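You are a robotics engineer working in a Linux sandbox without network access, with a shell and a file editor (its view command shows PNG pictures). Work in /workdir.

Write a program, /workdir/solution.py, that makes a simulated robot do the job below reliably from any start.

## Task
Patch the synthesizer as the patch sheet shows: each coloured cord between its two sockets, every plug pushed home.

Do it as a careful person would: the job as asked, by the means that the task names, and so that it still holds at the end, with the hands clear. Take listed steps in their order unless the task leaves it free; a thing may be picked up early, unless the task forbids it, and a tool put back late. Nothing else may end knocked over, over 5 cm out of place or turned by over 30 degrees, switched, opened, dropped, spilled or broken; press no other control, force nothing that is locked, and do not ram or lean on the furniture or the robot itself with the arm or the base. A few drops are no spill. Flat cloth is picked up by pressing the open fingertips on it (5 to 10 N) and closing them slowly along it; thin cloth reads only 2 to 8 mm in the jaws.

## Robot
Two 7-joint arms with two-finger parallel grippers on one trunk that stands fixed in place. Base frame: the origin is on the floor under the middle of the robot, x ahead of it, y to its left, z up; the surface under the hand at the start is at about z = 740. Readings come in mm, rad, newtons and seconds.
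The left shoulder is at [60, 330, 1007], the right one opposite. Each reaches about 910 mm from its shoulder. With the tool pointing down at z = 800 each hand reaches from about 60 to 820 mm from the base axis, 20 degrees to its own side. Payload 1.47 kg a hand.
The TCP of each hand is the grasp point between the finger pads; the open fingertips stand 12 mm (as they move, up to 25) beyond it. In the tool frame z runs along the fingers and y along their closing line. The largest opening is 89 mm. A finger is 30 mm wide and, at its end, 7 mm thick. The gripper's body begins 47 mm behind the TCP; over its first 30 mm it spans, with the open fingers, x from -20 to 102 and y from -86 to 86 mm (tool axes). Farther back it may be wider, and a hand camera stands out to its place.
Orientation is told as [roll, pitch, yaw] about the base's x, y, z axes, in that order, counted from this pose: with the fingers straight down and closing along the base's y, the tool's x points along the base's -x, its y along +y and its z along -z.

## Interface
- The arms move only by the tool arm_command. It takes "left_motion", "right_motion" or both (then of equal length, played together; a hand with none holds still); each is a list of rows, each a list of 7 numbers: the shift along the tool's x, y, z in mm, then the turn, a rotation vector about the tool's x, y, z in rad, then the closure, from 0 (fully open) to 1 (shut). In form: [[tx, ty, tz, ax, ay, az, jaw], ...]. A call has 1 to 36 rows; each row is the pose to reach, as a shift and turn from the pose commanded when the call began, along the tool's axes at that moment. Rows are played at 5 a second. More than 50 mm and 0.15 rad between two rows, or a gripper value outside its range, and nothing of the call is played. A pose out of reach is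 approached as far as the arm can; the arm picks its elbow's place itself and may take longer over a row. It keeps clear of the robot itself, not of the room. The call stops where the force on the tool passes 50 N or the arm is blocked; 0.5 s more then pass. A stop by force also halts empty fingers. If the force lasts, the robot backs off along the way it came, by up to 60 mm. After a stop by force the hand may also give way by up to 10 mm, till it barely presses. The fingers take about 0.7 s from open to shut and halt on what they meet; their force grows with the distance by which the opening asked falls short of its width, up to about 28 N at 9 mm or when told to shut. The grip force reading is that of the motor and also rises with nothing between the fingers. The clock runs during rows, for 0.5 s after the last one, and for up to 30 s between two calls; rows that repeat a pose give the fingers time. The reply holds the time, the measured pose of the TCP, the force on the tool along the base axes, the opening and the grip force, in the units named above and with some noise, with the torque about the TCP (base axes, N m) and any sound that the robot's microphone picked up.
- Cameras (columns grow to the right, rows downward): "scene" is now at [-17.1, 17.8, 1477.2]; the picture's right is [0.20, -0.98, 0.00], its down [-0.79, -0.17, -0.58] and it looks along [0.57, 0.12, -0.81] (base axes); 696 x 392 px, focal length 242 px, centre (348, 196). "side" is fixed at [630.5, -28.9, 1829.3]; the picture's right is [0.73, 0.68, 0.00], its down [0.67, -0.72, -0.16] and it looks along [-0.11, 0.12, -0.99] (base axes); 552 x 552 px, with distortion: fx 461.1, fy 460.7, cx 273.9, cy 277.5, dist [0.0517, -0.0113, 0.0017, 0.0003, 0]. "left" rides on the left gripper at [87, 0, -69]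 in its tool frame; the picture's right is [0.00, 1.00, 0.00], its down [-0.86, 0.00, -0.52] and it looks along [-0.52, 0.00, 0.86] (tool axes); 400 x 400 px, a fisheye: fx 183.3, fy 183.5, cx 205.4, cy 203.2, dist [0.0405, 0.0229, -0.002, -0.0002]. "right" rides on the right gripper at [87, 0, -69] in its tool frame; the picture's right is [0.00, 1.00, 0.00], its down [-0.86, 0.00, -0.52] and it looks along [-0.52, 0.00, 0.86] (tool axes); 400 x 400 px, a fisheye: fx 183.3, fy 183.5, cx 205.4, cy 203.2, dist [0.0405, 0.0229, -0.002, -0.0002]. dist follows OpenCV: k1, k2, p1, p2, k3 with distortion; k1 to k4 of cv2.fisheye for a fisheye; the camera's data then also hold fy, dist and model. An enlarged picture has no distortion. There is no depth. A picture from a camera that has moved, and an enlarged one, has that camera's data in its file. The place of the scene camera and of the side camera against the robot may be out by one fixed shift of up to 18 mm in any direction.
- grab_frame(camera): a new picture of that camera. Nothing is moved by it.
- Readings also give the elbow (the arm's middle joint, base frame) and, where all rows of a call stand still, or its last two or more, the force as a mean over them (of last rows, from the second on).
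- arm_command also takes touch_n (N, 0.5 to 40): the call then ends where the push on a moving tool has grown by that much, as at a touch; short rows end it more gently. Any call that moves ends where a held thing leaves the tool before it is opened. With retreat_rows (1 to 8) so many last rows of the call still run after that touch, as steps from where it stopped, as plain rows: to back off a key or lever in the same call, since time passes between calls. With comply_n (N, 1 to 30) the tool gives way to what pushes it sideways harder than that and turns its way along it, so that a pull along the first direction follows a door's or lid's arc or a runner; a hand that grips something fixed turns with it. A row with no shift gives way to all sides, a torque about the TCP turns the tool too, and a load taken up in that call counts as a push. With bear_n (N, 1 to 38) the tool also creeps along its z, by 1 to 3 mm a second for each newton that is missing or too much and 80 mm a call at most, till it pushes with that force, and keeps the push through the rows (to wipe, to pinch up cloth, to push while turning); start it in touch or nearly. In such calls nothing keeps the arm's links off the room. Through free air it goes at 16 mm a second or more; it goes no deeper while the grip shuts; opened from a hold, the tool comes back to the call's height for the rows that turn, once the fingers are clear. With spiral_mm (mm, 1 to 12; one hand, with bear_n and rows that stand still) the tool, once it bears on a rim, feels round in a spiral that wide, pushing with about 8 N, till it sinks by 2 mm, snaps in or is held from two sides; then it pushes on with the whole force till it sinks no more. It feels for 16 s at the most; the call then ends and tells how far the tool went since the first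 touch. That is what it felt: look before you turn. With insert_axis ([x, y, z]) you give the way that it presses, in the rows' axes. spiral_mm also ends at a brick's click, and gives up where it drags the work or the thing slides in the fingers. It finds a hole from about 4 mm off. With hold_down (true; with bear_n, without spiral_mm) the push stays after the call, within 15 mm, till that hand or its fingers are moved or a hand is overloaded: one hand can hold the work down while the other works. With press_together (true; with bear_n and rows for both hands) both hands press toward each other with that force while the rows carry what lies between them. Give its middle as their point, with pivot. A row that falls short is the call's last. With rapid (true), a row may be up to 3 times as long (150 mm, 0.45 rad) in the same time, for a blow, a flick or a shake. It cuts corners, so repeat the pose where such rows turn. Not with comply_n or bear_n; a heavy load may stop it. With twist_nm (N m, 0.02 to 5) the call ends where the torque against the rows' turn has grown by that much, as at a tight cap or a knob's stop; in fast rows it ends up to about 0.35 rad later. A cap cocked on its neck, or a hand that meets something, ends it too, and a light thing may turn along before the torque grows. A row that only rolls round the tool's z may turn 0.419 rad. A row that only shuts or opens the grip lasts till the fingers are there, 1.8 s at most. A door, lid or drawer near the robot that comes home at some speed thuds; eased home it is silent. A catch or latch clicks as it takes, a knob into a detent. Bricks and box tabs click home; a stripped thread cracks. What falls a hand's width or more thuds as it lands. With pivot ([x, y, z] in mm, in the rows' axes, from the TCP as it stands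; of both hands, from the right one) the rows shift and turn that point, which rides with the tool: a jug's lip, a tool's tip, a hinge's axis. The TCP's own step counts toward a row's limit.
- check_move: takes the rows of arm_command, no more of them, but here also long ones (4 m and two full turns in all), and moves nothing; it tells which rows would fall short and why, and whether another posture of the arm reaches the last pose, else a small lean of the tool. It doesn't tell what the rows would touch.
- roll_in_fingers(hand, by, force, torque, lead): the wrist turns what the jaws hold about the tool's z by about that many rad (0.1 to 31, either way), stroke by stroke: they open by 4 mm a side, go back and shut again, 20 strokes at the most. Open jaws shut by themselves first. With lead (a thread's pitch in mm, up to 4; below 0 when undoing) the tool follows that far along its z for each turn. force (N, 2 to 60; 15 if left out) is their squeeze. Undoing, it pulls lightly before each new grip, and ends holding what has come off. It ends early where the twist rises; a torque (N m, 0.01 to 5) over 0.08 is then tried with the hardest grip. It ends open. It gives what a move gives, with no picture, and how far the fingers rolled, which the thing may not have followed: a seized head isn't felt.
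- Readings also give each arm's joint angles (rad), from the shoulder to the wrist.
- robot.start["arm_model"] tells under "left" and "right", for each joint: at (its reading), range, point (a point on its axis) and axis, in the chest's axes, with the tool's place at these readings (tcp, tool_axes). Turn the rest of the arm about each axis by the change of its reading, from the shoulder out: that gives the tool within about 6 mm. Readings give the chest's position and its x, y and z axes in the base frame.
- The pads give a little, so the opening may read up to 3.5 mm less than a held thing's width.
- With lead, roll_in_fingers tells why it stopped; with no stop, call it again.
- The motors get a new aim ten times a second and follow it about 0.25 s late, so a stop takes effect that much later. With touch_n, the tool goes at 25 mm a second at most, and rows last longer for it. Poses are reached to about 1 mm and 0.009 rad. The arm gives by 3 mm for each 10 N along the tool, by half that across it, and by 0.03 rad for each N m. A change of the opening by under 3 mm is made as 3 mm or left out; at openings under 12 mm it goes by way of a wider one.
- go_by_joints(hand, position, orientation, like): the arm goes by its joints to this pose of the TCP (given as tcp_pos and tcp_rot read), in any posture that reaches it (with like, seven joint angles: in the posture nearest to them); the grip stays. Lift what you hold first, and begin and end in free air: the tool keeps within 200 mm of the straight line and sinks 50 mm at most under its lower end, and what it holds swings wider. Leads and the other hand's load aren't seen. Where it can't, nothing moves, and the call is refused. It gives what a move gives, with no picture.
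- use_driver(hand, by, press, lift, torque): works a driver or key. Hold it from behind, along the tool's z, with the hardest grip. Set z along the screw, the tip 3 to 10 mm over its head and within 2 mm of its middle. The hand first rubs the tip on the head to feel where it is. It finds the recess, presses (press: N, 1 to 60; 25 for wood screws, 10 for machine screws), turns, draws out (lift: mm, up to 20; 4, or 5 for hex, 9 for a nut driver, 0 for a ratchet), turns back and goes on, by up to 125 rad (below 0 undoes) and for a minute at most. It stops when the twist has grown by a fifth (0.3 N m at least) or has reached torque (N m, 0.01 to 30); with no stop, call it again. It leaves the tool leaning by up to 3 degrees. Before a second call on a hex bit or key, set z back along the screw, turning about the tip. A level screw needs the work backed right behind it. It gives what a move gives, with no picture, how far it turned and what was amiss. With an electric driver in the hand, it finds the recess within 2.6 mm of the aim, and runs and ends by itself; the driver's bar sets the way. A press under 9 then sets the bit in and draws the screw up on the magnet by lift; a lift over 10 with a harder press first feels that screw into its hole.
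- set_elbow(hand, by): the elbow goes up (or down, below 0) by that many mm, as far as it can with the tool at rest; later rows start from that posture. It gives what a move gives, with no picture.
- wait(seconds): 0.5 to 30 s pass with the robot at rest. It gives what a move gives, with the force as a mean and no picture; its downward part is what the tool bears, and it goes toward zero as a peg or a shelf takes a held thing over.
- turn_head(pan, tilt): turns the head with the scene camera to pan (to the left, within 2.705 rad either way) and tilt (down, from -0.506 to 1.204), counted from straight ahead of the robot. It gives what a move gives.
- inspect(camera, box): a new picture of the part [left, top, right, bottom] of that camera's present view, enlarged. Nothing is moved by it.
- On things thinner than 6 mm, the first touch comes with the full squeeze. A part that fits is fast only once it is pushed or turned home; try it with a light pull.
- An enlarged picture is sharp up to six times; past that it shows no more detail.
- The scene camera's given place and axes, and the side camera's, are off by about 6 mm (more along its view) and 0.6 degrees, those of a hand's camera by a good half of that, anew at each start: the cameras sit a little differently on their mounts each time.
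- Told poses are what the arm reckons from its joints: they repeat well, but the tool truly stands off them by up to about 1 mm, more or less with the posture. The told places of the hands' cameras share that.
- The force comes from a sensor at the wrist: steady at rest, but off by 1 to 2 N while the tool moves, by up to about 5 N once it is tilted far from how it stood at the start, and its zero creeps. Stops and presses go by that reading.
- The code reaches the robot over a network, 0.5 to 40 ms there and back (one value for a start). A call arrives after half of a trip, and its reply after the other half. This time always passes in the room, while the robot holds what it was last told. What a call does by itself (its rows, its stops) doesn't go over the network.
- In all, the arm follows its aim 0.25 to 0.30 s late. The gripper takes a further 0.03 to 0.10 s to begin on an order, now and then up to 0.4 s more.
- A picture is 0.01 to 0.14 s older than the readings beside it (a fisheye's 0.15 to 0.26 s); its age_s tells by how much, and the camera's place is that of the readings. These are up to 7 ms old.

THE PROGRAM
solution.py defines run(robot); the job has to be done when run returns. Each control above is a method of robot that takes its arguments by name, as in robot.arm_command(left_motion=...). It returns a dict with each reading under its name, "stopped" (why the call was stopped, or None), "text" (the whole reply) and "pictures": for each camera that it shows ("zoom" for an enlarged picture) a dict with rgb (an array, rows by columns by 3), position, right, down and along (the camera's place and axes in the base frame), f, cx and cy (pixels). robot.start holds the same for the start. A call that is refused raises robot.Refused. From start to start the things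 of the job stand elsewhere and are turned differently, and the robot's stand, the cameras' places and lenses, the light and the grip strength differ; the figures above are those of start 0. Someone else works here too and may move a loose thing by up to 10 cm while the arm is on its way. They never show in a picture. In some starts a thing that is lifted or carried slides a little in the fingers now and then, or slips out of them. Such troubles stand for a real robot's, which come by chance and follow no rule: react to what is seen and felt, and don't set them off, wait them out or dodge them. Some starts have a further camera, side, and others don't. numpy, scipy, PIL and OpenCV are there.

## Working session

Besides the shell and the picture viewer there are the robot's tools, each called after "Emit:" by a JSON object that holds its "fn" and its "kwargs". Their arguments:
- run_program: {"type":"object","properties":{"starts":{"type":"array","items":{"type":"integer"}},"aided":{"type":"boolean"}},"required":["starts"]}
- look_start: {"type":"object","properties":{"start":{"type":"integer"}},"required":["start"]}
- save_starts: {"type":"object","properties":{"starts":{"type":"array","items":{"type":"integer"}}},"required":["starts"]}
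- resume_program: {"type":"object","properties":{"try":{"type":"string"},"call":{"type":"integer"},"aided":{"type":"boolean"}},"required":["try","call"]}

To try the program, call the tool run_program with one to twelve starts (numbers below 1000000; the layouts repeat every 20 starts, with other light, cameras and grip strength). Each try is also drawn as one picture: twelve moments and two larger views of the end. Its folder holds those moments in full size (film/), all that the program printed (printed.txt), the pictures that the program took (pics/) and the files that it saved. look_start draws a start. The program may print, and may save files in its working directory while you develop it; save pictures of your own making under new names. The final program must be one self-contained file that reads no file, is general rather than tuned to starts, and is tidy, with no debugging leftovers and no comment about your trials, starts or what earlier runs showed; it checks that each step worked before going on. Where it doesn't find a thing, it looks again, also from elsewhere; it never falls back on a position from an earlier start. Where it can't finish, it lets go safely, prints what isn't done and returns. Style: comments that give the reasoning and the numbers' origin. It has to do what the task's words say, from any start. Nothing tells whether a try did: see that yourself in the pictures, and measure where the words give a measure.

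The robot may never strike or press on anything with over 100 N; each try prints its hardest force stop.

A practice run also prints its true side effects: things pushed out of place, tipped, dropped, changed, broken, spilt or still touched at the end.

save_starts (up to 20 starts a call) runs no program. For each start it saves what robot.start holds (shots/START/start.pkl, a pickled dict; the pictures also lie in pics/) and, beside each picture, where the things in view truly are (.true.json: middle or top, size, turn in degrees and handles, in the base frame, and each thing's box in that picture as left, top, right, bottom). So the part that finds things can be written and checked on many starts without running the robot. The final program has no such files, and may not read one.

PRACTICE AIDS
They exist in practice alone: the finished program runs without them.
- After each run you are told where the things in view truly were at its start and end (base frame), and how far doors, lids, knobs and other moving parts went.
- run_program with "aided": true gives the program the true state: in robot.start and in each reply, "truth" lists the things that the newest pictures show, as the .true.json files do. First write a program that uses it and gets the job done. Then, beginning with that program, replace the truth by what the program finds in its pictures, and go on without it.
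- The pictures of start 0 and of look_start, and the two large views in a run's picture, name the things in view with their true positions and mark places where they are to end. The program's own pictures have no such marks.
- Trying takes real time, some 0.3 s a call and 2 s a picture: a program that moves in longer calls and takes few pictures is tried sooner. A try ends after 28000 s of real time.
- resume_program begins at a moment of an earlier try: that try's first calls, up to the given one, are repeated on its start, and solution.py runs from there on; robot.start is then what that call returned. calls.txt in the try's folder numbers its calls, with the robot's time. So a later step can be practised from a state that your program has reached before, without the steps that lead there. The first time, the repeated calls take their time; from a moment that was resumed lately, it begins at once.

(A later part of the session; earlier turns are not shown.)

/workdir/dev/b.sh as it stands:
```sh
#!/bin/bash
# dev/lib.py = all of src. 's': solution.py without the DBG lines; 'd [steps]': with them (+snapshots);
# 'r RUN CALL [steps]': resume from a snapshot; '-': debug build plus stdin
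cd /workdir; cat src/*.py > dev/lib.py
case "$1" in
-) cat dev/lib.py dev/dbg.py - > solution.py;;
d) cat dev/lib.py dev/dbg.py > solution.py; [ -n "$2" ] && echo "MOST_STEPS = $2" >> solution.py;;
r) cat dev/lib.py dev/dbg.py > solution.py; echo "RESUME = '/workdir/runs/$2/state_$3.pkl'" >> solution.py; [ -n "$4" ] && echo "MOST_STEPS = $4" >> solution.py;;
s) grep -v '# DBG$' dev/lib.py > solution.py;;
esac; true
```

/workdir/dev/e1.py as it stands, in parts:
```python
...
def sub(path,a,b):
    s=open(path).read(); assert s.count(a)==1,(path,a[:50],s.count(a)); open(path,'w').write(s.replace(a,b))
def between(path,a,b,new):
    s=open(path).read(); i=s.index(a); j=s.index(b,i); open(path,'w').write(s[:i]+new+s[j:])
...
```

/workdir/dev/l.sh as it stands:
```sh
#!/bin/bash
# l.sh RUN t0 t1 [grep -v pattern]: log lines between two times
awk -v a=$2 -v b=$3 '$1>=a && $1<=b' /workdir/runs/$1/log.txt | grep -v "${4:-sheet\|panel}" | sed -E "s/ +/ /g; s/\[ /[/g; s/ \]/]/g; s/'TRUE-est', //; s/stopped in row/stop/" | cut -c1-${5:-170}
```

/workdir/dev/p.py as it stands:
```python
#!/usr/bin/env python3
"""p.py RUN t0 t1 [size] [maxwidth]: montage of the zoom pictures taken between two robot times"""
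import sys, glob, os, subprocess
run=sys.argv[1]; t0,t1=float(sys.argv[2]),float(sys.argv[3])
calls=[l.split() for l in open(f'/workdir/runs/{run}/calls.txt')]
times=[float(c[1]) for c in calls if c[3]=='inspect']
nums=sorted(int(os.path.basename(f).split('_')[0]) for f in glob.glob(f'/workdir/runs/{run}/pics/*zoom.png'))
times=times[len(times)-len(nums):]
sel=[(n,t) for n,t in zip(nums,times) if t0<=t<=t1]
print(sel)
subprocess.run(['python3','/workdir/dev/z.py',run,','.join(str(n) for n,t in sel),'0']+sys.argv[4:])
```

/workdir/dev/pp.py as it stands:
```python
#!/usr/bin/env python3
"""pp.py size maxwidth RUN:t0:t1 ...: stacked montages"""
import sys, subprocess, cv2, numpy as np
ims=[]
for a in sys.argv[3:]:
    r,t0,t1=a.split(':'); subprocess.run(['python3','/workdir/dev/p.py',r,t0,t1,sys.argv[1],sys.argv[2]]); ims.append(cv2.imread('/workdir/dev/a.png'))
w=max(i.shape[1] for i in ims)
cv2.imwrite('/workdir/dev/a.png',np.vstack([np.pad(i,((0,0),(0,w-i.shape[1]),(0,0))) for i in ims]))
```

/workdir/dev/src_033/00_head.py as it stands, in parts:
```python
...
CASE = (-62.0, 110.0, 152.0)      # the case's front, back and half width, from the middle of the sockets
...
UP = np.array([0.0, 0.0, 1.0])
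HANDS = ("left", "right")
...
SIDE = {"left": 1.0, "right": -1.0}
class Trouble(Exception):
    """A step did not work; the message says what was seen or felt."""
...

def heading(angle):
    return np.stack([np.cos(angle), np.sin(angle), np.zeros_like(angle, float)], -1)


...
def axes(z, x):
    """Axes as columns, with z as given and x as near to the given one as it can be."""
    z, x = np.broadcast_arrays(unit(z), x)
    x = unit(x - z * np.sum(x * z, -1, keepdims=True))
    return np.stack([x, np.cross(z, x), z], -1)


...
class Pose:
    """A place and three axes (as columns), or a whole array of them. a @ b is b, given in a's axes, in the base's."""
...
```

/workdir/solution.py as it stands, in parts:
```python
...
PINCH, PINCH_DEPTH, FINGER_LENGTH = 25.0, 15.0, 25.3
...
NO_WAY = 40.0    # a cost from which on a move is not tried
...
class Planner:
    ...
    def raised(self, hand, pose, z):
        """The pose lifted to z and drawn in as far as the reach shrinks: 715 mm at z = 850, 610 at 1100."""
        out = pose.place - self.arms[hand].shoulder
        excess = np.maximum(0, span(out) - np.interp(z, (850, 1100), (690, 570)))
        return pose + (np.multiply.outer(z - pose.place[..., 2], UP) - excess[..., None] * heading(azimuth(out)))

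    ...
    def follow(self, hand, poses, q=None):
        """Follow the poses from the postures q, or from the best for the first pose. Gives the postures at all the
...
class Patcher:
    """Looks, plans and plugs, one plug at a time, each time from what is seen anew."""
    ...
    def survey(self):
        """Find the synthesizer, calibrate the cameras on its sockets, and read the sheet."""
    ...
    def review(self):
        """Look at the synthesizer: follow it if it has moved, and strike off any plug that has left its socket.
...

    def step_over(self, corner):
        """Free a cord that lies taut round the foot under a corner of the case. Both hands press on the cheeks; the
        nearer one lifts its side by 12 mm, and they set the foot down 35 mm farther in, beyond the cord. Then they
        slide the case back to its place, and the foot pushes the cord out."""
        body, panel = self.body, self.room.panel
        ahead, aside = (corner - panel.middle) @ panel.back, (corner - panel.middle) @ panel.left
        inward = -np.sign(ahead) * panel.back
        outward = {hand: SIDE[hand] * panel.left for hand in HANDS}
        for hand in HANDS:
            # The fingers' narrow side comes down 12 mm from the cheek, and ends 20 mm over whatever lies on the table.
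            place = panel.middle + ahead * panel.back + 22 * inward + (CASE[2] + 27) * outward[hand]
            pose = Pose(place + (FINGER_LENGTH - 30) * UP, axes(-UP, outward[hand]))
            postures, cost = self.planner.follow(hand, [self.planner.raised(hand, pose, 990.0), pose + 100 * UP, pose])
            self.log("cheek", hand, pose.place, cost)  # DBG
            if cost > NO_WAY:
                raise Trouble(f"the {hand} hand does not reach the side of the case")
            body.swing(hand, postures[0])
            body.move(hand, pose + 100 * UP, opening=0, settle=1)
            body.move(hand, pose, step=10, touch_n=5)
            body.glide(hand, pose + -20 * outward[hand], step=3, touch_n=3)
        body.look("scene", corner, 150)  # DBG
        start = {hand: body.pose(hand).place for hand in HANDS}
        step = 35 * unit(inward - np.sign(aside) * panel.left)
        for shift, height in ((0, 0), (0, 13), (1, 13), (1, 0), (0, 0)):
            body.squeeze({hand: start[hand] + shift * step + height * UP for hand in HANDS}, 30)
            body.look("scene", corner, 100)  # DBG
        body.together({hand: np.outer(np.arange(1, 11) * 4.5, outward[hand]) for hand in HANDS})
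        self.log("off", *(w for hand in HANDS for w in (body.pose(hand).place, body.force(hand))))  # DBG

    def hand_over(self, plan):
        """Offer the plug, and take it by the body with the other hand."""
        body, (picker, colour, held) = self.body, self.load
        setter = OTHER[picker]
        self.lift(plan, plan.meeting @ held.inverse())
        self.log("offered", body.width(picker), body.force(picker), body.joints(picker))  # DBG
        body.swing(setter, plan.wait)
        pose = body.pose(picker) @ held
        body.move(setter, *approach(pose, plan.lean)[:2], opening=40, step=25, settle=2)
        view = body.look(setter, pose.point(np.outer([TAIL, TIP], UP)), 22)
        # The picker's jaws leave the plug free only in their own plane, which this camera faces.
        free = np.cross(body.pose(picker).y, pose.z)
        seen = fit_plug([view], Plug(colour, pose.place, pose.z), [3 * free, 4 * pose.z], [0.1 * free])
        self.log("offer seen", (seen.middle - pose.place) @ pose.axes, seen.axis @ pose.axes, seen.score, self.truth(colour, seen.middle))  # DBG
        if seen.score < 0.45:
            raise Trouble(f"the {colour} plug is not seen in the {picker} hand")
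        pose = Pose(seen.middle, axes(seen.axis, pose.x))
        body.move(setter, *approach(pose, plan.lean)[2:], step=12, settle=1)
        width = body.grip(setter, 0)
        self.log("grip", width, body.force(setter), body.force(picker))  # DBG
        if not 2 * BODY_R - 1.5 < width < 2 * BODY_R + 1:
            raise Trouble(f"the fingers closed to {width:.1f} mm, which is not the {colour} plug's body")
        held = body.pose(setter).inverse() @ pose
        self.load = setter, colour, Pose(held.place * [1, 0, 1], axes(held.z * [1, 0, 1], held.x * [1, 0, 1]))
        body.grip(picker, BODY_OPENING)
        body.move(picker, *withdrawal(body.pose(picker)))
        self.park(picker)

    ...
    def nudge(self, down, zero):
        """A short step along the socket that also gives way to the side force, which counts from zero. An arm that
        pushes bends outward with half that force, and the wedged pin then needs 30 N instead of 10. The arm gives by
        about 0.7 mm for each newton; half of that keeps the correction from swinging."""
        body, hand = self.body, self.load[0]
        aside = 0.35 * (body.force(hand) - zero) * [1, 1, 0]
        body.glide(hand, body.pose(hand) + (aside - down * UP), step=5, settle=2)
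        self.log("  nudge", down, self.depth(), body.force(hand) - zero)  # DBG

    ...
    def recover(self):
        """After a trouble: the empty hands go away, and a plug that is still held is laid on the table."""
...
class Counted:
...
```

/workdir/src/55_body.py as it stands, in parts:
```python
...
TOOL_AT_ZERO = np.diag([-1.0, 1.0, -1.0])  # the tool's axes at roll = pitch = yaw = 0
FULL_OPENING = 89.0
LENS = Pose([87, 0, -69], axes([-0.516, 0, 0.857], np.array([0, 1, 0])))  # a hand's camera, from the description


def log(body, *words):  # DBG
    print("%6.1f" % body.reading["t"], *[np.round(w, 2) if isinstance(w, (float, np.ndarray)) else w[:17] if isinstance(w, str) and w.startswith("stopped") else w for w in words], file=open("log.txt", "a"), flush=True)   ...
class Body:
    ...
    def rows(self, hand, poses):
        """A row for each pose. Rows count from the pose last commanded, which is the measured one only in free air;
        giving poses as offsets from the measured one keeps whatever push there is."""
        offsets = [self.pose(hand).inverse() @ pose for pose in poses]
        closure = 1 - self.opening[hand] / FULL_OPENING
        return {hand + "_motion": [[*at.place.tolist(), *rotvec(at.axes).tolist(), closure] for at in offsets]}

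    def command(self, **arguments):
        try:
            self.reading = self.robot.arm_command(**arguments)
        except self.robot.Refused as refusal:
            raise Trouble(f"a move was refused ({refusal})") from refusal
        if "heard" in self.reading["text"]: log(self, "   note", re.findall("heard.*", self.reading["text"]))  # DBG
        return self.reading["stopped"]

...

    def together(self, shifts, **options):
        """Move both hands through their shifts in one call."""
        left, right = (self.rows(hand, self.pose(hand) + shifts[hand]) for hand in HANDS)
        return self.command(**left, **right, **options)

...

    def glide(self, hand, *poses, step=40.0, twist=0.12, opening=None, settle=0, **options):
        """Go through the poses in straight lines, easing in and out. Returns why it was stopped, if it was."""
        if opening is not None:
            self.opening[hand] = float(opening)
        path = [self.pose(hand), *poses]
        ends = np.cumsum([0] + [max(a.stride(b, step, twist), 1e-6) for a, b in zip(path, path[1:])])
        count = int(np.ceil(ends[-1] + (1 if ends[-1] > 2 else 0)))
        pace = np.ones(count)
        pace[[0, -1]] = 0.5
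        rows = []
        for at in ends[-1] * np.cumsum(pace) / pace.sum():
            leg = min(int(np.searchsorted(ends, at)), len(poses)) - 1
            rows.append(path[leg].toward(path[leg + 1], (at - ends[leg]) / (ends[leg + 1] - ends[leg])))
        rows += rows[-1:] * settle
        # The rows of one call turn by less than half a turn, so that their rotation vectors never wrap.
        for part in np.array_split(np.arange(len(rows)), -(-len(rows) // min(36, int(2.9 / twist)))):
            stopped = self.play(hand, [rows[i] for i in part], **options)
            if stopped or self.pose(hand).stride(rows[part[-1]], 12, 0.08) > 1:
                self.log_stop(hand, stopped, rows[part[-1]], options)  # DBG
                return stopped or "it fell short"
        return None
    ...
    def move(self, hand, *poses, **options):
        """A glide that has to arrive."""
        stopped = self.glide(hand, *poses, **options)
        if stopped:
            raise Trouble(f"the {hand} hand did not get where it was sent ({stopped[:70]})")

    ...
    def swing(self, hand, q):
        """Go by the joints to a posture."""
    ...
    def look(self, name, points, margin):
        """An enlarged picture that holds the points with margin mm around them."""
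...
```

Emit:
{"fn": "run_program", "kwargs": {"starts": [19]}}

```text
start 19: the program ran to its end; ended at 176 s after 88 calls; force stops 1, the hardest at 51 N; side effects: none; picture: runs/037_start19/film.png
truly, at the start (base frame, mm): white patch cord middle [761.0, -357.0, 743.0]; white patch plug middle [658.0, -342.0, 747.0], turned -87.0 degrees; white patch plug middle [659.0, -381.0, 747.0], turned -87.0 degrees; red patch cord middle [602.0, 94.0, 743.0]; red patch plug middle [505.0, 132.0, 747.0], turned -100.0 degrees; red patch plug middle [498.0, 93.0, 747.0], turned -100.0 degrees; yellow patch cord middle [793.0, -482.0, 743.0]; yellow patch plug middle [693.0, -510.0, 747.0], turned -64.0 degrees; yellow patch plug middle [711.0, -545.0, 747.0], turned -64.0 degrees; blue patch cord middle [596.0, -47.0, 743.0]; blue patch plug middle [508.0, 8.0, 747.0], turned -109.0 degrees; blue patch plug middle [492.0, -28.0, 747.0], turned -113.0 degrees; green patch cord middle [608.0, 325.0, 743.0]; green patch plug middle [505.0, 343.0, 747.0], turned -88.0 degrees; green patch plug middle [506.0, 303.0, 747.0], turned -88.0 degrees; orange patch cord middle [607.0, -399.0, 743.0]
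truly, at the end (base frame, mm): white patch cord middle [761.0, -357.0, 743.0]; white patch plug middle [658.0, -342.0, 747.0], turned -87.0 degrees; white patch plug middle [659.0, -381.0, 747.0], turned -87.0 degrees; red patch cord middle [602.0, 94.0, 743.0]; red patch plug middle [505.0, 132.0, 747.0], turned -100.0 degrees; red patch plug middle [498.0, 93.0, 747.0], turned -100.0 degrees; yellow patch cord middle [793.0, -482.0, 743.0]; yellow patch plug middle [693.0, -510.0, 747.0], turned -64.0 degrees; yellow patch plug middle [711.0, -545.0, 747.0], turned -64.0 degrees; blue patch cord middle [563.0, -72.0, 745.0]; blue patch plug middle [639.0, 21.0, 747.0], turned -174.0 degrees; blue patch plug middle [414.0, -19.0, 747.0], turned -123.0 degrees; green patch cord middle [608.0, 325.0, 743.0]; green patch plug middle [505.0, 343.0, 747.0], turned -88.0 degrees; green patch plug middle [506.0, 303.0, 747.0], turned -88.0 degrees; orange patch cord middle [607.0, -399.0, 743.0]
```

```bash
cd /workdir; dev/l.sh 037_start19 50 200 'nudge' 260; python3 dev/pp.py 400 1600 037_start19:85:165
```

```text
 53.6 stop left 9 [423.5 -23.6 961.] [6.38 5.98 -47.77] [0.7 -0.3 -0.4] row 16 (left hand): the force on the tool changed by as much as was a
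 65.5 stop left 5 [331.9 -16.3 793.2] [83.4 -1.16 12.9] [1.8 -0.3 0.4] row 13 (left hand): the force on the tool changed by as much as was a
 65.5 taut [331.9 -16.3 793.2] [1.8 -0.3 0.4]
 67.7 stop left 4 [331.4 -16.3 785.7] [-0.5 0. 20.4] [0.3 0.3 1.] row 4 (left hand): the force on the tool changed by as much as was as
 79.6 cheek left [593.13 12.44 785.3] 4.27
 91.6 cheek right [696.26 -330.39 785.3] 4.27
 105.1 squeeze None [2.1 0.7 -1.7] [-25.4 32.4 14.] [-1.1 -0.2 0.7] [11.6 -19.4 0.]
 107.7 squeeze None [2. 0.6 -13.2] [-14.5 30.7 -5.3] [-3.1 -1. -7.6] [12.1 -23.6 -13.1]
 110.2 squeeze None [3.3 -0.1 -4.1] [-7.2 30.4 -12.1] [0.5 -0.9 2.1] [13. -27.1 -10.2]
 112.8 squeeze None [0.9 -1. -0.4] [-3.6 28.1 -14.3] [-0.3 -1.5 2.3] [11.1 -29.7 -7.2]
 115.4 squeeze None [-11.93 0.77 -4.7] [-18.6 30.5 -6.5] [-1.53 3.97 -2.1] [6.6 -24.6 -7.6]
 118.5 squeeze stop 10 [-3.43 0.87 -4.9] [-0.3 0.4 -0.7] [-0.23 1.37 -1.6] [0.9 -1. -0.6]
 120.5 squeeze stop 8 [4.07 3.07 3.6] [-0.7 1.4 0.3] [-0.13 1.47 11.1] [0. -1.8 0.6]
 123.6 squeeze stop 10 [15.9 -7.4 -0.1] [-0.1 1. 0.6] [1.8 -12.3 7.5] [0.6 -2.1 0.3]
 126.2 off [600.8 35.1 786.8] [0. 0.2 0.4] [706.5 -372.9 793.4] [0.2 0.1 0.]
 126.2 TROUBLE the blue plug could not be carried off
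 152.3 ---- call 74
 152.3 track 0.9 21.04
 152.3 scan b(638,21,97|0.99) b(414,-20,147|0.87)
 152.3 PLAN blue (2, 2) left c71.9 f1
 166.3 TROUBLE the blue plug is no longer where it lay
[(68, 102.5), (70, 105.1), (75, 112.8), (79, 118.5), (81, 120.5), (83, 123.6), (94, 152.3), (95, 152.4), (96, 153.1), (97, 153.2), (98, 153.3), (99, 153.4), (100, 153.4), (104, 164.9)]
```

View /workdir/dev/a.png

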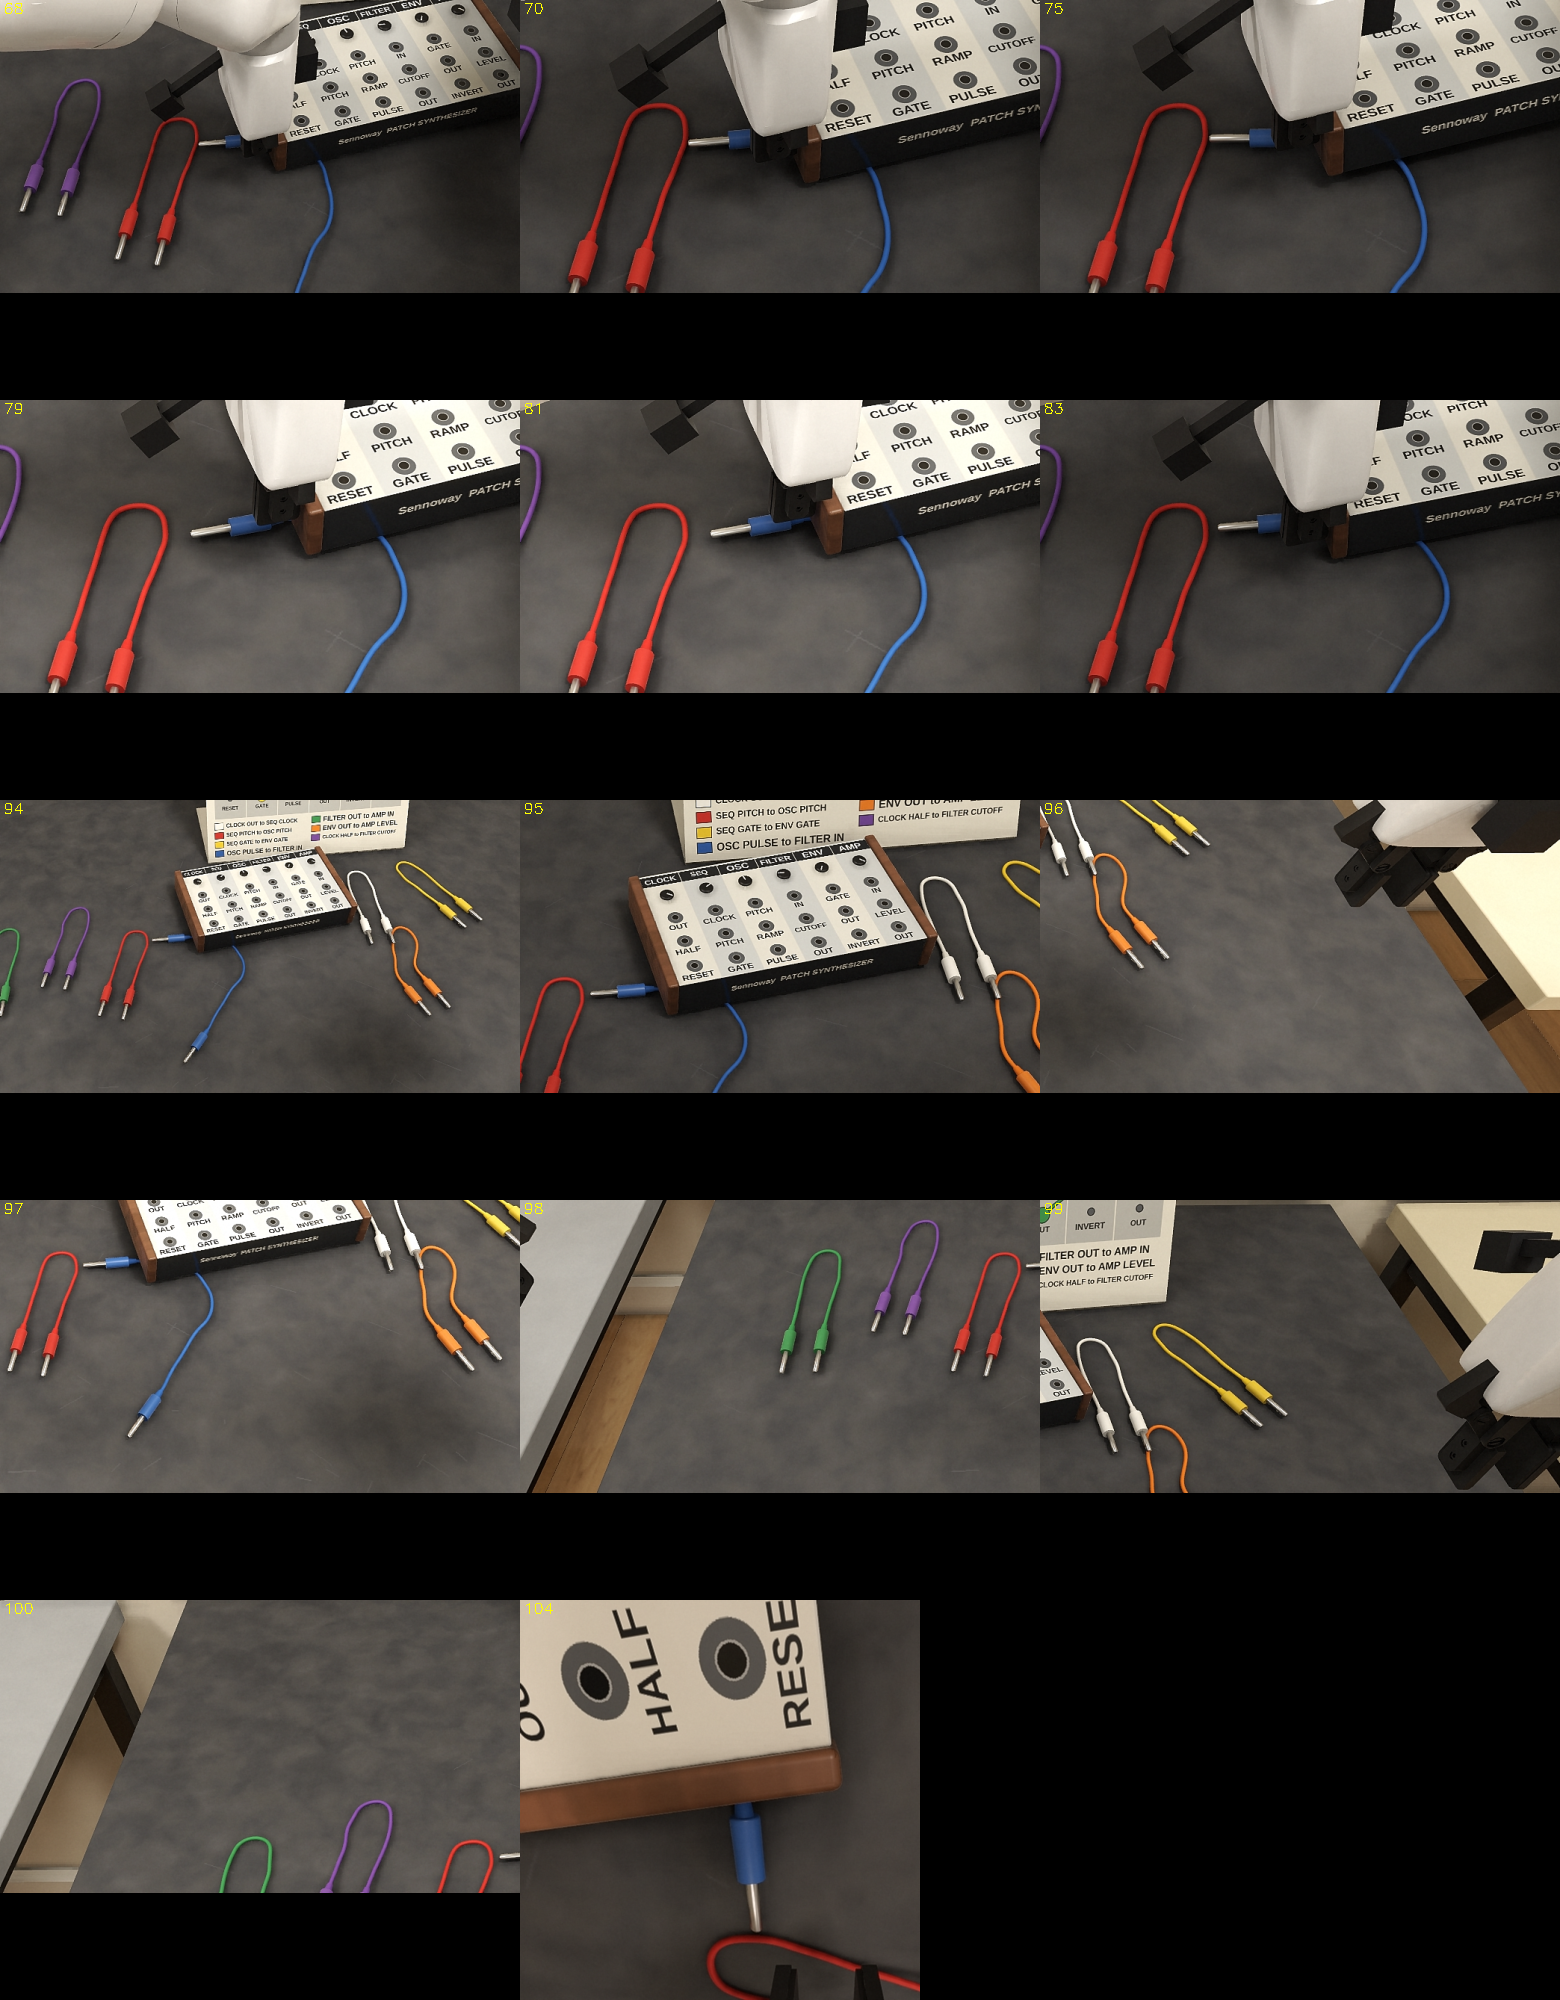

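```bash
cd /workdir; cat > /tmp/e.py <<'E'
exec(open('/workdir/dev/e1.py').read())
B='/workdir/src/55_body.py'
between(B, "    def together(self", "    def glide(self", '''    def between(self):
        return (self.pose("left").place + self.pose("right").place) / 2

    def carry(self, goal, squeeze):
        """Take the point between the hands to goal in steps of 3 mm, while they hold something between them: the
        left one bears the force squeeze, the right one its opposite, and they share the rest evenly."""
        for _ in range(40):
            way, excess = goal - self.between(), (self.force("left") - self.force("right")) / 2 - squeeze
            log(self, "carry", way, self.force("left"), self.force("right"))  # DBG
            if np.linalg.norm(way) < 2 and np.linalg.norm(excess) < 3:
                return
            left, right = (self.rows(hand, 3 * [self.pose(hand) + (limit(way, 3) + SIDE[hand] * limit(YIELD * excess, 4))])
                           for hand in HANDS)
            if self.command(**left, **right):
                return

''')
sub(B, 'FULL_OPENING = 89.0\n', '''FULL_OPENING = 89.0
YIELD = 0.35  # mm a newton: an arm gives by about 0.7, and half of that keeps a correction from swinging
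''')
sub('/workdir/src/00_head.py', 'def heading(angle):', '''def limit(v, length):
    return v * length / max(length, np.linalg.norm(v))


def heading(angle):''')
sub(T, '''        pushes bends outward with half that force, and the wedged pin then needs 30 N instead of 10. The arm gives by
        about 0.7 mm for each newton; half of that keeps the correction from swinging."""''', '''        pushes bends outward with half that force, and the wedged pin then needs 30 N instead of 10."""''')
sub(T, "aside = 0.35 * (body", "aside = YIELD * (body")
between(T, "    def step_over(self, corner):", "    def hand_over(self, plan):", '''    def step_over(self, corner):
        """Free a cord that lies taut round the foot under a corner of the case. Both hands lift that edge by 12 mm
        and set the foot down 34 mm farther in, beyond the cord. Then they slide the case back to its place, and the
        foot pushes the cord out. The edge weighs 18 N and the fingers slide at half their push, so 34 N are ample."""
        body, panel = self.body, self.room.panel
        ahead = (corner - panel.middle) @ panel.back
        inward = -np.sign(ahead) * panel.back
        for hand in HANDS:
            # The fingers' narrow side comes down 12 mm from the cheek, and ends 20 mm over the table.
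            outward = SIDE[hand] * panel.left
            place = panel.middle + ahead * panel.back + 22 * inward + (CASE[2] + 27) * outward
            pose = Pose(place + (FINGER_LENGTH - 30) * UP, axes(-UP, outward))
            postures, cost = self.planner.follow(hand, [self.planner.raised(hand, pose, 990.0), pose + 100 * UP, pose])
            self.log("cheek", hand, pose.place, cost)  # DBG
            if cost > NO_WAY:
                raise Trouble(f"the {hand} hand does not reach the side of the case")
            body.swing(hand, postures[0])
            body.move(hand, pose + 100 * UP, opening=0, settle=1)
            body.move(hand, pose, step=10, touch_n=5)
            body.glide(hand, pose + -20 * outward, step=3, touch_n=3)
        body.look("scene", corner, 150)  # DBG
        start = body.between()
        for step, height, force in ((0, 0, 34), (0, 12, 34), (34, 12, 34), (34, 0, 34), (0, 0, 34), (0, 0, 0)):
            body.carry(start + step * inward + height * UP, force * panel.left)
            body.look("scene", corner, 100)  # DBG
        for hand in HANDS:
            body.move(hand, body.pose(hand) + 15 * SIDE[hand] * panel.left, step=5, settle=1)
        self.log("off", *(w for hand in HANDS for w in (body.pose(hand).place, body.force(hand))))  # DBG

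''')
E
python3 /tmp/e.py; cat > dev/x19.py <<'E'
def run(robot):
    p = Patcher(Counted(robot, 0))
    p.survey()
    for i in range(2):
        p.keep(); p.review()
        try:
            p.step(["blue"])
        except Trouble as t:
            p.log("TROUBLE", str(t)); p.recover()
        p.body.look("scene", p.room.panel.middle + -100 * heading(0.0), 250)
E
dev/b.sh - < dev/x19.py; python3 -c "import ast;ast.parse(open('/workdir/solution.py').read())"
```

```text
(no output)
```

Emit:
{"fn": "run_program", "kwargs": {"starts": [19]}}

```text
start 19: the program ran to its end; ended at 360 s after 224 calls; force stops 0; side effects: none; picture: runs/038_start19/film.png
truly, at the start (base frame, mm): white patch cord middle [761.0, -357.0, 743.0]; white patch plug middle [658.0, -342.0, 747.0], turned -87.0 degrees; white patch plug middle [659.0, -381.0, 747.0], turned -87.0 degrees; red patch cord middle [602.0, 94.0, 743.0]; red patch plug middle [505.0, 132.0, 747.0], turned -100.0 degrees; red patch plug middle [498.0, 93.0, 747.0], turned -100.0 degrees; yellow patch cord middle [793.0, -482.0, 743.0]; yellow patch plug middle [693.0, -510.0, 747.0], turned -64.0 degrees; yellow patch plug middle [711.0, -545.0, 747.0], turned -64.0 degrees; blue patch cord middle [596.0, -47.0, 743.0]; blue patch plug middle [508.0, 8.0, 747.0], turned -109.0 degrees; blue patch plug middle [492.0, -28.0, 747.0], turned -113.0 degrees; green patch cord middle [608.0, 325.0, 743.0]; green patch plug middle [505.0, 343.0, 747.0], turned -88.0 degrees; green patch plug middle [506.0, 303.0, 747.0], turned -88.0 degrees; orange patch cord middle [607.0, -399.0, 743.0]
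truly, at the end (base frame, mm): white patch cord middle [761.0, -357.0, 743.0]; white patch plug middle [658.0, -342.0, 747.0], turned -87.0 degrees; white patch plug middle [659.0, -381.0, 747.0], turned -87.0 degrees; red patch cord middle [602.0, 94.0, 743.0]; red patch plug middle [505.0, 132.0, 747.0], turned -100.0 degrees; red patch plug middle [498.0, 93.0, 747.0], turned -100.0 degrees; yellow patch cord middle [793.0, -482.0, 743.0]; yellow patch plug middle [693.0, -510.0, 747.0], turned -64.0 degrees; yellow patch plug middle [711.0, -545.0, 747.0], turned -64.0 degrees; blue patch cord middle [513.0, -54.0, 745.0]; blue patch plug middle [596.0, 25.0, 747.0], turned -172.0 degrees; blue patch plug middle [352.0, -13.0, 747.0], turned -113.0 degrees; green patch cord middle [608.0, 325.0, 743.0]; green patch plug middle [505.0, 343.0, 747.0], turned -88.0 degrees; green patch plug middle [506.0, 303.0, 747.0], turned -88.0 degrees; orange patch cord middle [607.0, -399.0, 743.0]
```

```bash
cd /workdir; dev/l.sh 038_start19 90 215 'nudge' 130; python3 dev/pp.py 400 1600 038_start19:85:175
```

```text
 92.3 cheek right [696.25 -330.32 785.3] 4.27
 103.2 carry [0. 0. 0.] [-0.1 0.6 0.4] [0.1 -0.8 0.5]
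 104.4 carry [-0.25 0. 0.2] [-4.4 6.5 3.] [3.4 -4.8 0.1]
 105.6 carry [-0.25 0.1 0.2] [-8.3 12.5 4.4] [6.5 -8.5 0.]
 106.8 carry [-0.2 0.1 0.2] [-11.6 17.6 6.6] [9.4 -12.5 0.1]
 108.0 carry [-0.2 0.1 0.15] [-14.6 23.3 8.2] [8.5 -16.5 0.]
 109.1 carry [-0.15 0.1 0.15] [-13.8 27.3 6.5] [3.9 -20.9 1.2]
 110.3 carry [-0.05 0.1 0.1] [-15.2 31.3 5.8] [6.7 -23.7 0.]
 111.5 carry [-0.05 0.1 0.1] [-14.6 32.1 4.7] [2.4 -25.7 3.1]
 112.7 carry [-0.05 0.1 0.1] [-16.4 35. 5.7] [4.1 -27.7 3.7]
 112.7 carry [-0.05 0.1 12.1] [-16.4 35. 5.7] [4.1 -27.7 3.7]
 113.8 carry [-0.05 0.15 12.05] [-13.9 33.5 1.2] [6.8 -27.5 0.1]
 115.0 carry [0. 0.15 12.] [-11.3 32.7 -4.6] [6.4 -28.5 -3.2]
 116.2 carry [0.05 0.1 12.] [-9.9 31.7 -7.4] [12.1 -29.4 -8.7]
 117.4 carry [-0.3 0.05 10.55] [-7.5 31.7 -9.7] [11.9 -29. -10.4]
 118.5 carry [-0.35 -0.25 7.45] [-6.2 32.4 -10.4] [12. -30. -11.]
 119.7 carry [-0.35 -0.35 4.7] [-7.1 34. -10.1] [12.6 -29.8 -12.]
 120.9 carry [-0.25 -0.3 1.6] [-7. 33.8 -10.5] [12.6 -30. -11.3]
 120.9 carry [32.32 9.45 1.6] [-7. 33.8 -10.5] [12.6 -30. -11.3]
 122.1 carry [31.92 9.6 1.25] [-11.3 35. -8.9] [6.2 -31.1 -8.6]
 123.2 carry [30.42 10.45 1.1] [-14.9 33.5 -6.6] [5.3 -32.5 -8.1]
 124.4 carry [28.42 10.6 0.7] [-15.9 31.8 -7.] [4. -33.6 -6.4]
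 125.6 carry [25.17 9.85 0.1] [-16.8 31.7 -6.1] [4.8 -33.6 -7.1]
 126.8 carry [22.07 9.3 0.] [-15.5 31.3 -7.4] [3.8 -34.2 -5.9]
 127.9 carry [19.07 8.2 -0.6] [-16.1 31.1 -6.9] [3.7 -33.6 -5.7]
 129.1 carry [16.42 7. -0.65] [-15.5 31. -7.] [3.9 -34.2 -6.6]
 130.3 carry [13.72 6.15 -0.5] [-14.8 30.6 -7.2] [3.3 -34.5 -5.5]
 131.5 carry [11.32 5.3 -0.45] [-15.3 30.8 -6.9] [3.3 -34.5 -6.2]
 132.6 carry [8.27 4.3 -0.2] [-15.4 31.2 -6.3] [3.2 -34.9 -6.6]
 133.8 carry [5.62 2.75 -0.5] [-14.1 29.9 -7.4] [2.8 -34.9 -5.8]
 135.0 carry [2.62 1.3 0.25] [-15.3 31.8 -6.6] [3.7 -34.7 -6.5]
 136.2 carry [-0.03 0.4 -0.35] [-14.8 30.3 -6.4] [3.2 -35.2 -6.5]
 136.2 carry [-0.03 0.4 -12.35] [-14.8 30.3 -6.4] [3.2 -35.2 -6.5]
 137.3 carry [0.12 0.25 -9.2] [-14.9 30.3 -6.1] [2.4 -34.8 -6.5]
 138.5 carry [0.12 0.15 -6.05] [-14.4 30.3 -6.4] [3.1 -34.8 -6.8]
 139.7 carry [0.22 -0.15 -4.45] [-17.9 32.4 -3.7] [4. -34.7 -5.5]
 140.9 carry [-0.33 0.1 -4.2] [-17.2 31.9 -1.4] [-1.3 -35.1 -0.2]
 142.0 carry [-0.33 0.1 -3.85] [-19.2 32.3 1.9] [-1.9 -35.2 3.1]
 143.2 carry [-0.28 0.1 -3.6] [-25. 35.2 7.7] [0.1 -34.2 4.7]
 144.4 carry [-0.53 0.15 -3.1] [-20.3 32.4 8.3] [-5.2 -34.8 10.2]
 145.6 carry [-0.58 -0.05 -2.75] [-25.9 35.2 13.9] [-1.6 -33.8 10.6]
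 146.7 carry [-0.63 0.45 -1.4] [-21.3 32.6 14.5] [-3.4 -34. 12.1]
 146.7 carry [-33.2 -9.3 -1.4] [-21.3 32.6 14.5] [-3.4 -34. 12.1]
 147.9 carry [-33.1 -9.15 -1.4] [-16.2 31. 12.9] [4.5 -32.6 9.2]
 149.1 carry [-32.9 -9.05 -1.35] [-10.1 29.9 10.9] [12.1 -31.3 7.6]
 150.3 carry [-32.6 -9. -1.4] [-3.1 28. 7.6] [17.2 -30.9 6.]
 151.4 carry [-31.85 -9.1 -1.35] [0.8 28.4 5.7] [22.7 -30.8 5.3]
 152.6 carry [-30.15 -9.05 -1.3] [4. 29.4 4.8] [22.2 -31.7 5.8]
 153.8 carry [-27.5 -9. -1.1] [4.3 31.6 5.4] [21. -31.7 4.8]
 155.0 carry [-24.95 -9.05 -0.9] [5. 32.5 5.4] [21. -31.2 5.3]
 156.1 carry [-22.2 -8.7 -0.55] [4.5 34.6 5.9] [21. -30.9 5.1]
 157.3 carry [-19.3 -8.3 -0.45] [5. 34.7 5.6] [20.2 -30.8 4.9]
 158.5 carry [-18.85 -8.3 -0.45] [7.7 35.5 5.3] [26.5 -29. 3.3]
 159.7 carry [-14.15 -7. 0.15] [3. 38.7 6.8] [21. -29.9 3.6]
 161.3 carry [-13.4 -7.2 -0.05] [0.2 1.8 1.] [0.3 -0.5 0.4]
 162.5 carry [-10.65 -5.8 -0.05] [1. 2.9 0.5] [0.1 0.2 0.]
 163.7 carry [-7.8 -4.4 -0.6] [1.1 2.8 0.1] [0.2 0.2 0.1]
 164.9 carry [-5.35 -2.9 -0.15] [1. 3.4 0.9] [0.2 0. 0.1]
 166.1 carry [-2.85 -1.8 -0.3] [1.2 2.9 0.5] [0. 0. 0.]
 167.2 carry [-0.75 -0.5 0.35] [0.9 4.6 0.7] [0.1 -0.1 0.]
 170.8 off [600.5 17.6 788.4] [0.5 0.1 0.4] [689.7 -336.6 781.4] [0.1 0.2 0.2]
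 170.8 TROUBLE the blue plug could not be carried off
 197.0 ---- call 122
 197.0 track 0.9 23.04
 197.0 scan b(416,-20,143|0.87) b(627,-1,-87|0.61)
 197.0 PLAN blue (2, 2) left c70.8 f1
 206.3 examine [414.81 -19.62 747.6] [-0.8 0.6 0.01] 1.0 moved [-0.71 0.31 0.6] None
 206.3 plan (2, 2) c10.4 [0. -0. -1.] [500. -220. 1020.] 0.0 2.69 0.0 -20.0 30.0 tw 0.0
 212.0 down stop 7 [0.52 -0.23 -0.2] [-0.4 0.6 1.]
 213.2 pinch 6.5 [-0.2 0.4 0.5]
[(67, 103.2), (77, 112.7), (86, 120.9), (103, 136.2), (114, 146.7), (129, 161.3), (135, 167.2)]
```

View /workdir/dev/a.png

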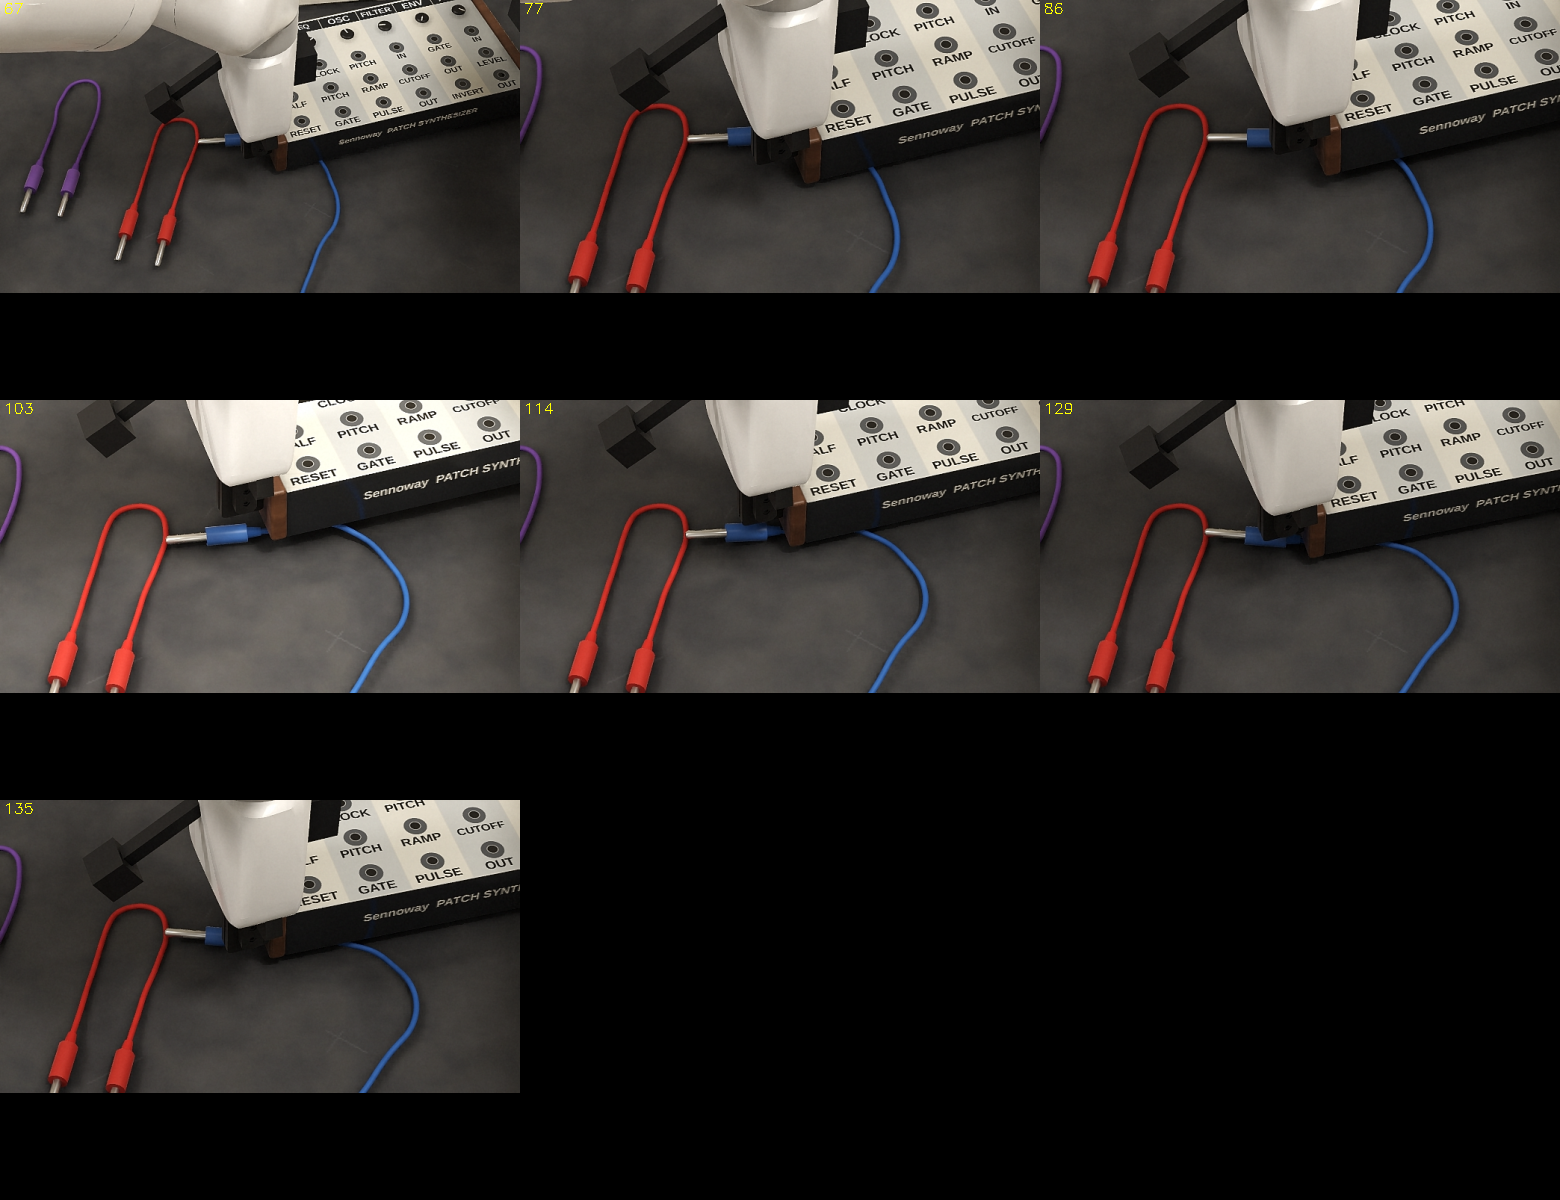

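```bash
cd /workdir; dev/l.sh 038_start19 213 400 'nudge' 130 | awk 'NR<12 || NR>30' | cut -c1-110; python3 dev/pp.py 400 1600 038_start19:230:400
```

```text
 213.2 pinch 6.5 [-0.2 0.4 0.5]
 219.6 stop left 9 [361.9 4.2 889.7] [22.73 21.06 -151.52] [4.2 -0.2 -2.3] row 11 (left hand): the force on th
 225.6 stop left 5 [333.4 -4.2 805.9] [158.57 -4.05 25.6] [2.2 0.2 0.1] row 5 (left hand): the force on the to
 225.6 taut [333.4 -4.2 805.9] [2.2 0.2 0.1]
 228.9 stop left 4 [333.3 -4.5 772.6] [-0.1 -0.3 7.3] [0.4 0.3 0.6] row 10 (left hand): the force on the tool 
 241.3 cheek left [619.06 22.58 785.3] 4.27
 253.3 cheek right [706.46 -324.59 785.3] 4.27
 264.2 carry [0. 0. 0.] [-0.6 0.7 0.6] [0.4 -0.8 0.3]
 265.4 carry [-0.2 0.05 0.1] [-3.9 5.8 3.] [2.9 -4.5 0.3]
 266.6 carry [-0.25 -0.05 0.1] [-8.3 12.2 4.7] [6.3 -8.7 0.4]
 267.8 carry [-0.25 0. 0.25] [-11.9 18.2 6.5] [5. -12.5 0.3]
 288.9 carry [21.82 8.05 -1.5] [-14.8 32.2 -6.2] [2.6 -34.2 -6.2]
 290.1 carry [19.07 7.05 -1.4] [-14. 31.2 -6.4] [1.7 -35.1 -5.7]
 291.3 carry [16.27 6.15 -1.3] [-15.6 32.4 -5.5] [2.7 -35. -6.2]
 292.4 carry [13.82 5.6 -0.9] [-13.9 31.1 -6.2] [1.7 -35.5 -5.9]
 293.6 carry [10.97 4.3 -1.05] [-13.9 30.9 -6.4] [1.1 -34.9 -5.7]
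 294.8 carry [8.07 3.05 -0.55] [-13.7 31.1 -6.8] [1.5 -35.1 -5.5]
 295.9 carry [4.97 1.9 -0.6] [-15.2 32.4 -5.8] [2.7 -35.4 -6.8]
 297.1 carry [2.42 1.1 -0.45] [-12.6 29.8 -7.1] [1.2 -35.4 -5.8]
 298.3 carry [-0.03 -0.45 0.1] [-13.4 31.5 -6.6] [0.1 -35.2 -5.4]
 298.3 carry [-0.03 -0.45 -11.9] [-13.4 31.5 -6.6] [0.1 -35.2 -5.4]
 299.5 carry [-0.48 -0.75 -8.9] [-15.1 32.6 -5.6] [2.5 -34.9 -6.9]
 300.7 carry [0.12 -0.3 -5.75] [-14.2 31.2 -6.2] [1.1 -34.6 -6.1]
 301.8 carry [0.22 0.05 -2.15] [-14.9 31.7 -5.8] [1.8 -35.1 -7.3]
 303.0 carry [-0.03 -0.45 0.] [-13.6 31.3 -6.9] [1.1 -34.3 -6.4]
 303.0 carry [-33. -8.75 0.] [-13.6 31.3 -6.9] [1.1 -34.3 -6.4]
 304.2 carry [-32.85 -8.75 0.15] [-10. 31.4 -7.9] [9.9 -33.9 -10.]
 305.4 carry [-31.45 -9.45 0.7] [-1.6 29.9 -10.5] [9.3 -32.6 -9.6]
 306.6 carry [-28.95 -10. 0.35] [-3.1 32.8 -10.7] [11.4 -31.5 -10.3]
 307.7 carry [-26. -9.8 0.35] [-3.5 34.2 -9.3] [11.7 -31.1 -10.2]
 308.9 carry [-23.4 -8.85 0.2] [-4.8 35.4 -8.5] [12.1 -30.9 -10.5]
 310.1 carry [-20.15 -7.65 0.] [-4.3 34.3 -8.5] [11.2 -30.9 -10.9]
 311.2 carry [-17.15 -6.5 0.05] [-5.3 34.5 -10.1] [13. -31.3 -9.9]
 312.4 carry [-15.25 -5.85 -0.05] [-4.6 34.4 -8.7] [12.2 -30.4 -10.]
 313.6 carry [-12.35 -4.7 -0.15] [-4.5 34.3 -9.6] [12.2 -31. -10.2]
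 314.8 carry [-9.45 -3.75 -0.3] [-4.3 34. -10.2] [13.2 -30.8 -8.8]
 315.9 carry [-7.05 -3. -0.35] [-4.5 35.3 -8.8] [12.5 -30.9 -9.2]
 317.1 carry [-4.3 -1.8 -0.35] [-4.1 34.9 -9.1] [12.8 -30.3 -9.9]
 318.3 carry [-1.55 -0.8 -0.5] [-4.1 35.5 -8.6] [13.4 -31.1 -8.2]
 318.3 carry [-1.55 -0.8 -0.5] [-4.1 35.5 -8.6] [13.4 -31.1 -8.2]
 319.5 carry [0.8 0.35 -0.6] [-2.5 29.4 -9.6] [11.5 -26.8 -7.6]
 320.6 carry [1.25 1.05 -0.75] [-0.8 23.7 -9.6] [4.6 -23.5 -3.9]
 321.8 carry [1.3 1.1 -1.2] [-1. 18. -8.1] [1.4 -21.4 -2.8]
 323.0 carry [1.5 1.1 -1.7] [-1.4 13.2 -6.3] [-4.6 -18.7 0.4]
 324.2 carry [0.65 0.95 -1.8] [-4.1 9.1 -3.1] [-3.9 -15.5 1.]
 325.3 carry [-0.6 0.6 -2.1] [-2.7 3.4 -0.7] [-2.8 -12. 1.6]
 326.5 carry [-1.5 0.1 -2.1] [-0.2 0.1 0.5] [-1. -10.1 2.]
 327.7 carry [-0.6 -0.8 -0.55] [-0.1 0.1 0.6] [2.3 -8.3 3.]
 328.9 carry [-0.55 -1.35 0.] [-0.4 0.6 0.7] [2.5 -6.4 3.2]
 330.0 carry [0.1 -1.15 0.1] [-0.3 0.4 0.6] [2.1 -3.7 2.5]
 333.4 off [617.2 27.3 784.] [-0.2 0.3 0.6] [707.1 -322.7 784.1] [0.1 0.1 0.3]
 333.4 TROUBLE the blue plug could not be carried off
[(182, 264.2), (192, 273.6), (202, 283.0), (217, 298.3), (222, 303.0), (237, 318.3), (248, 330.0), (259, 359.8)]
```

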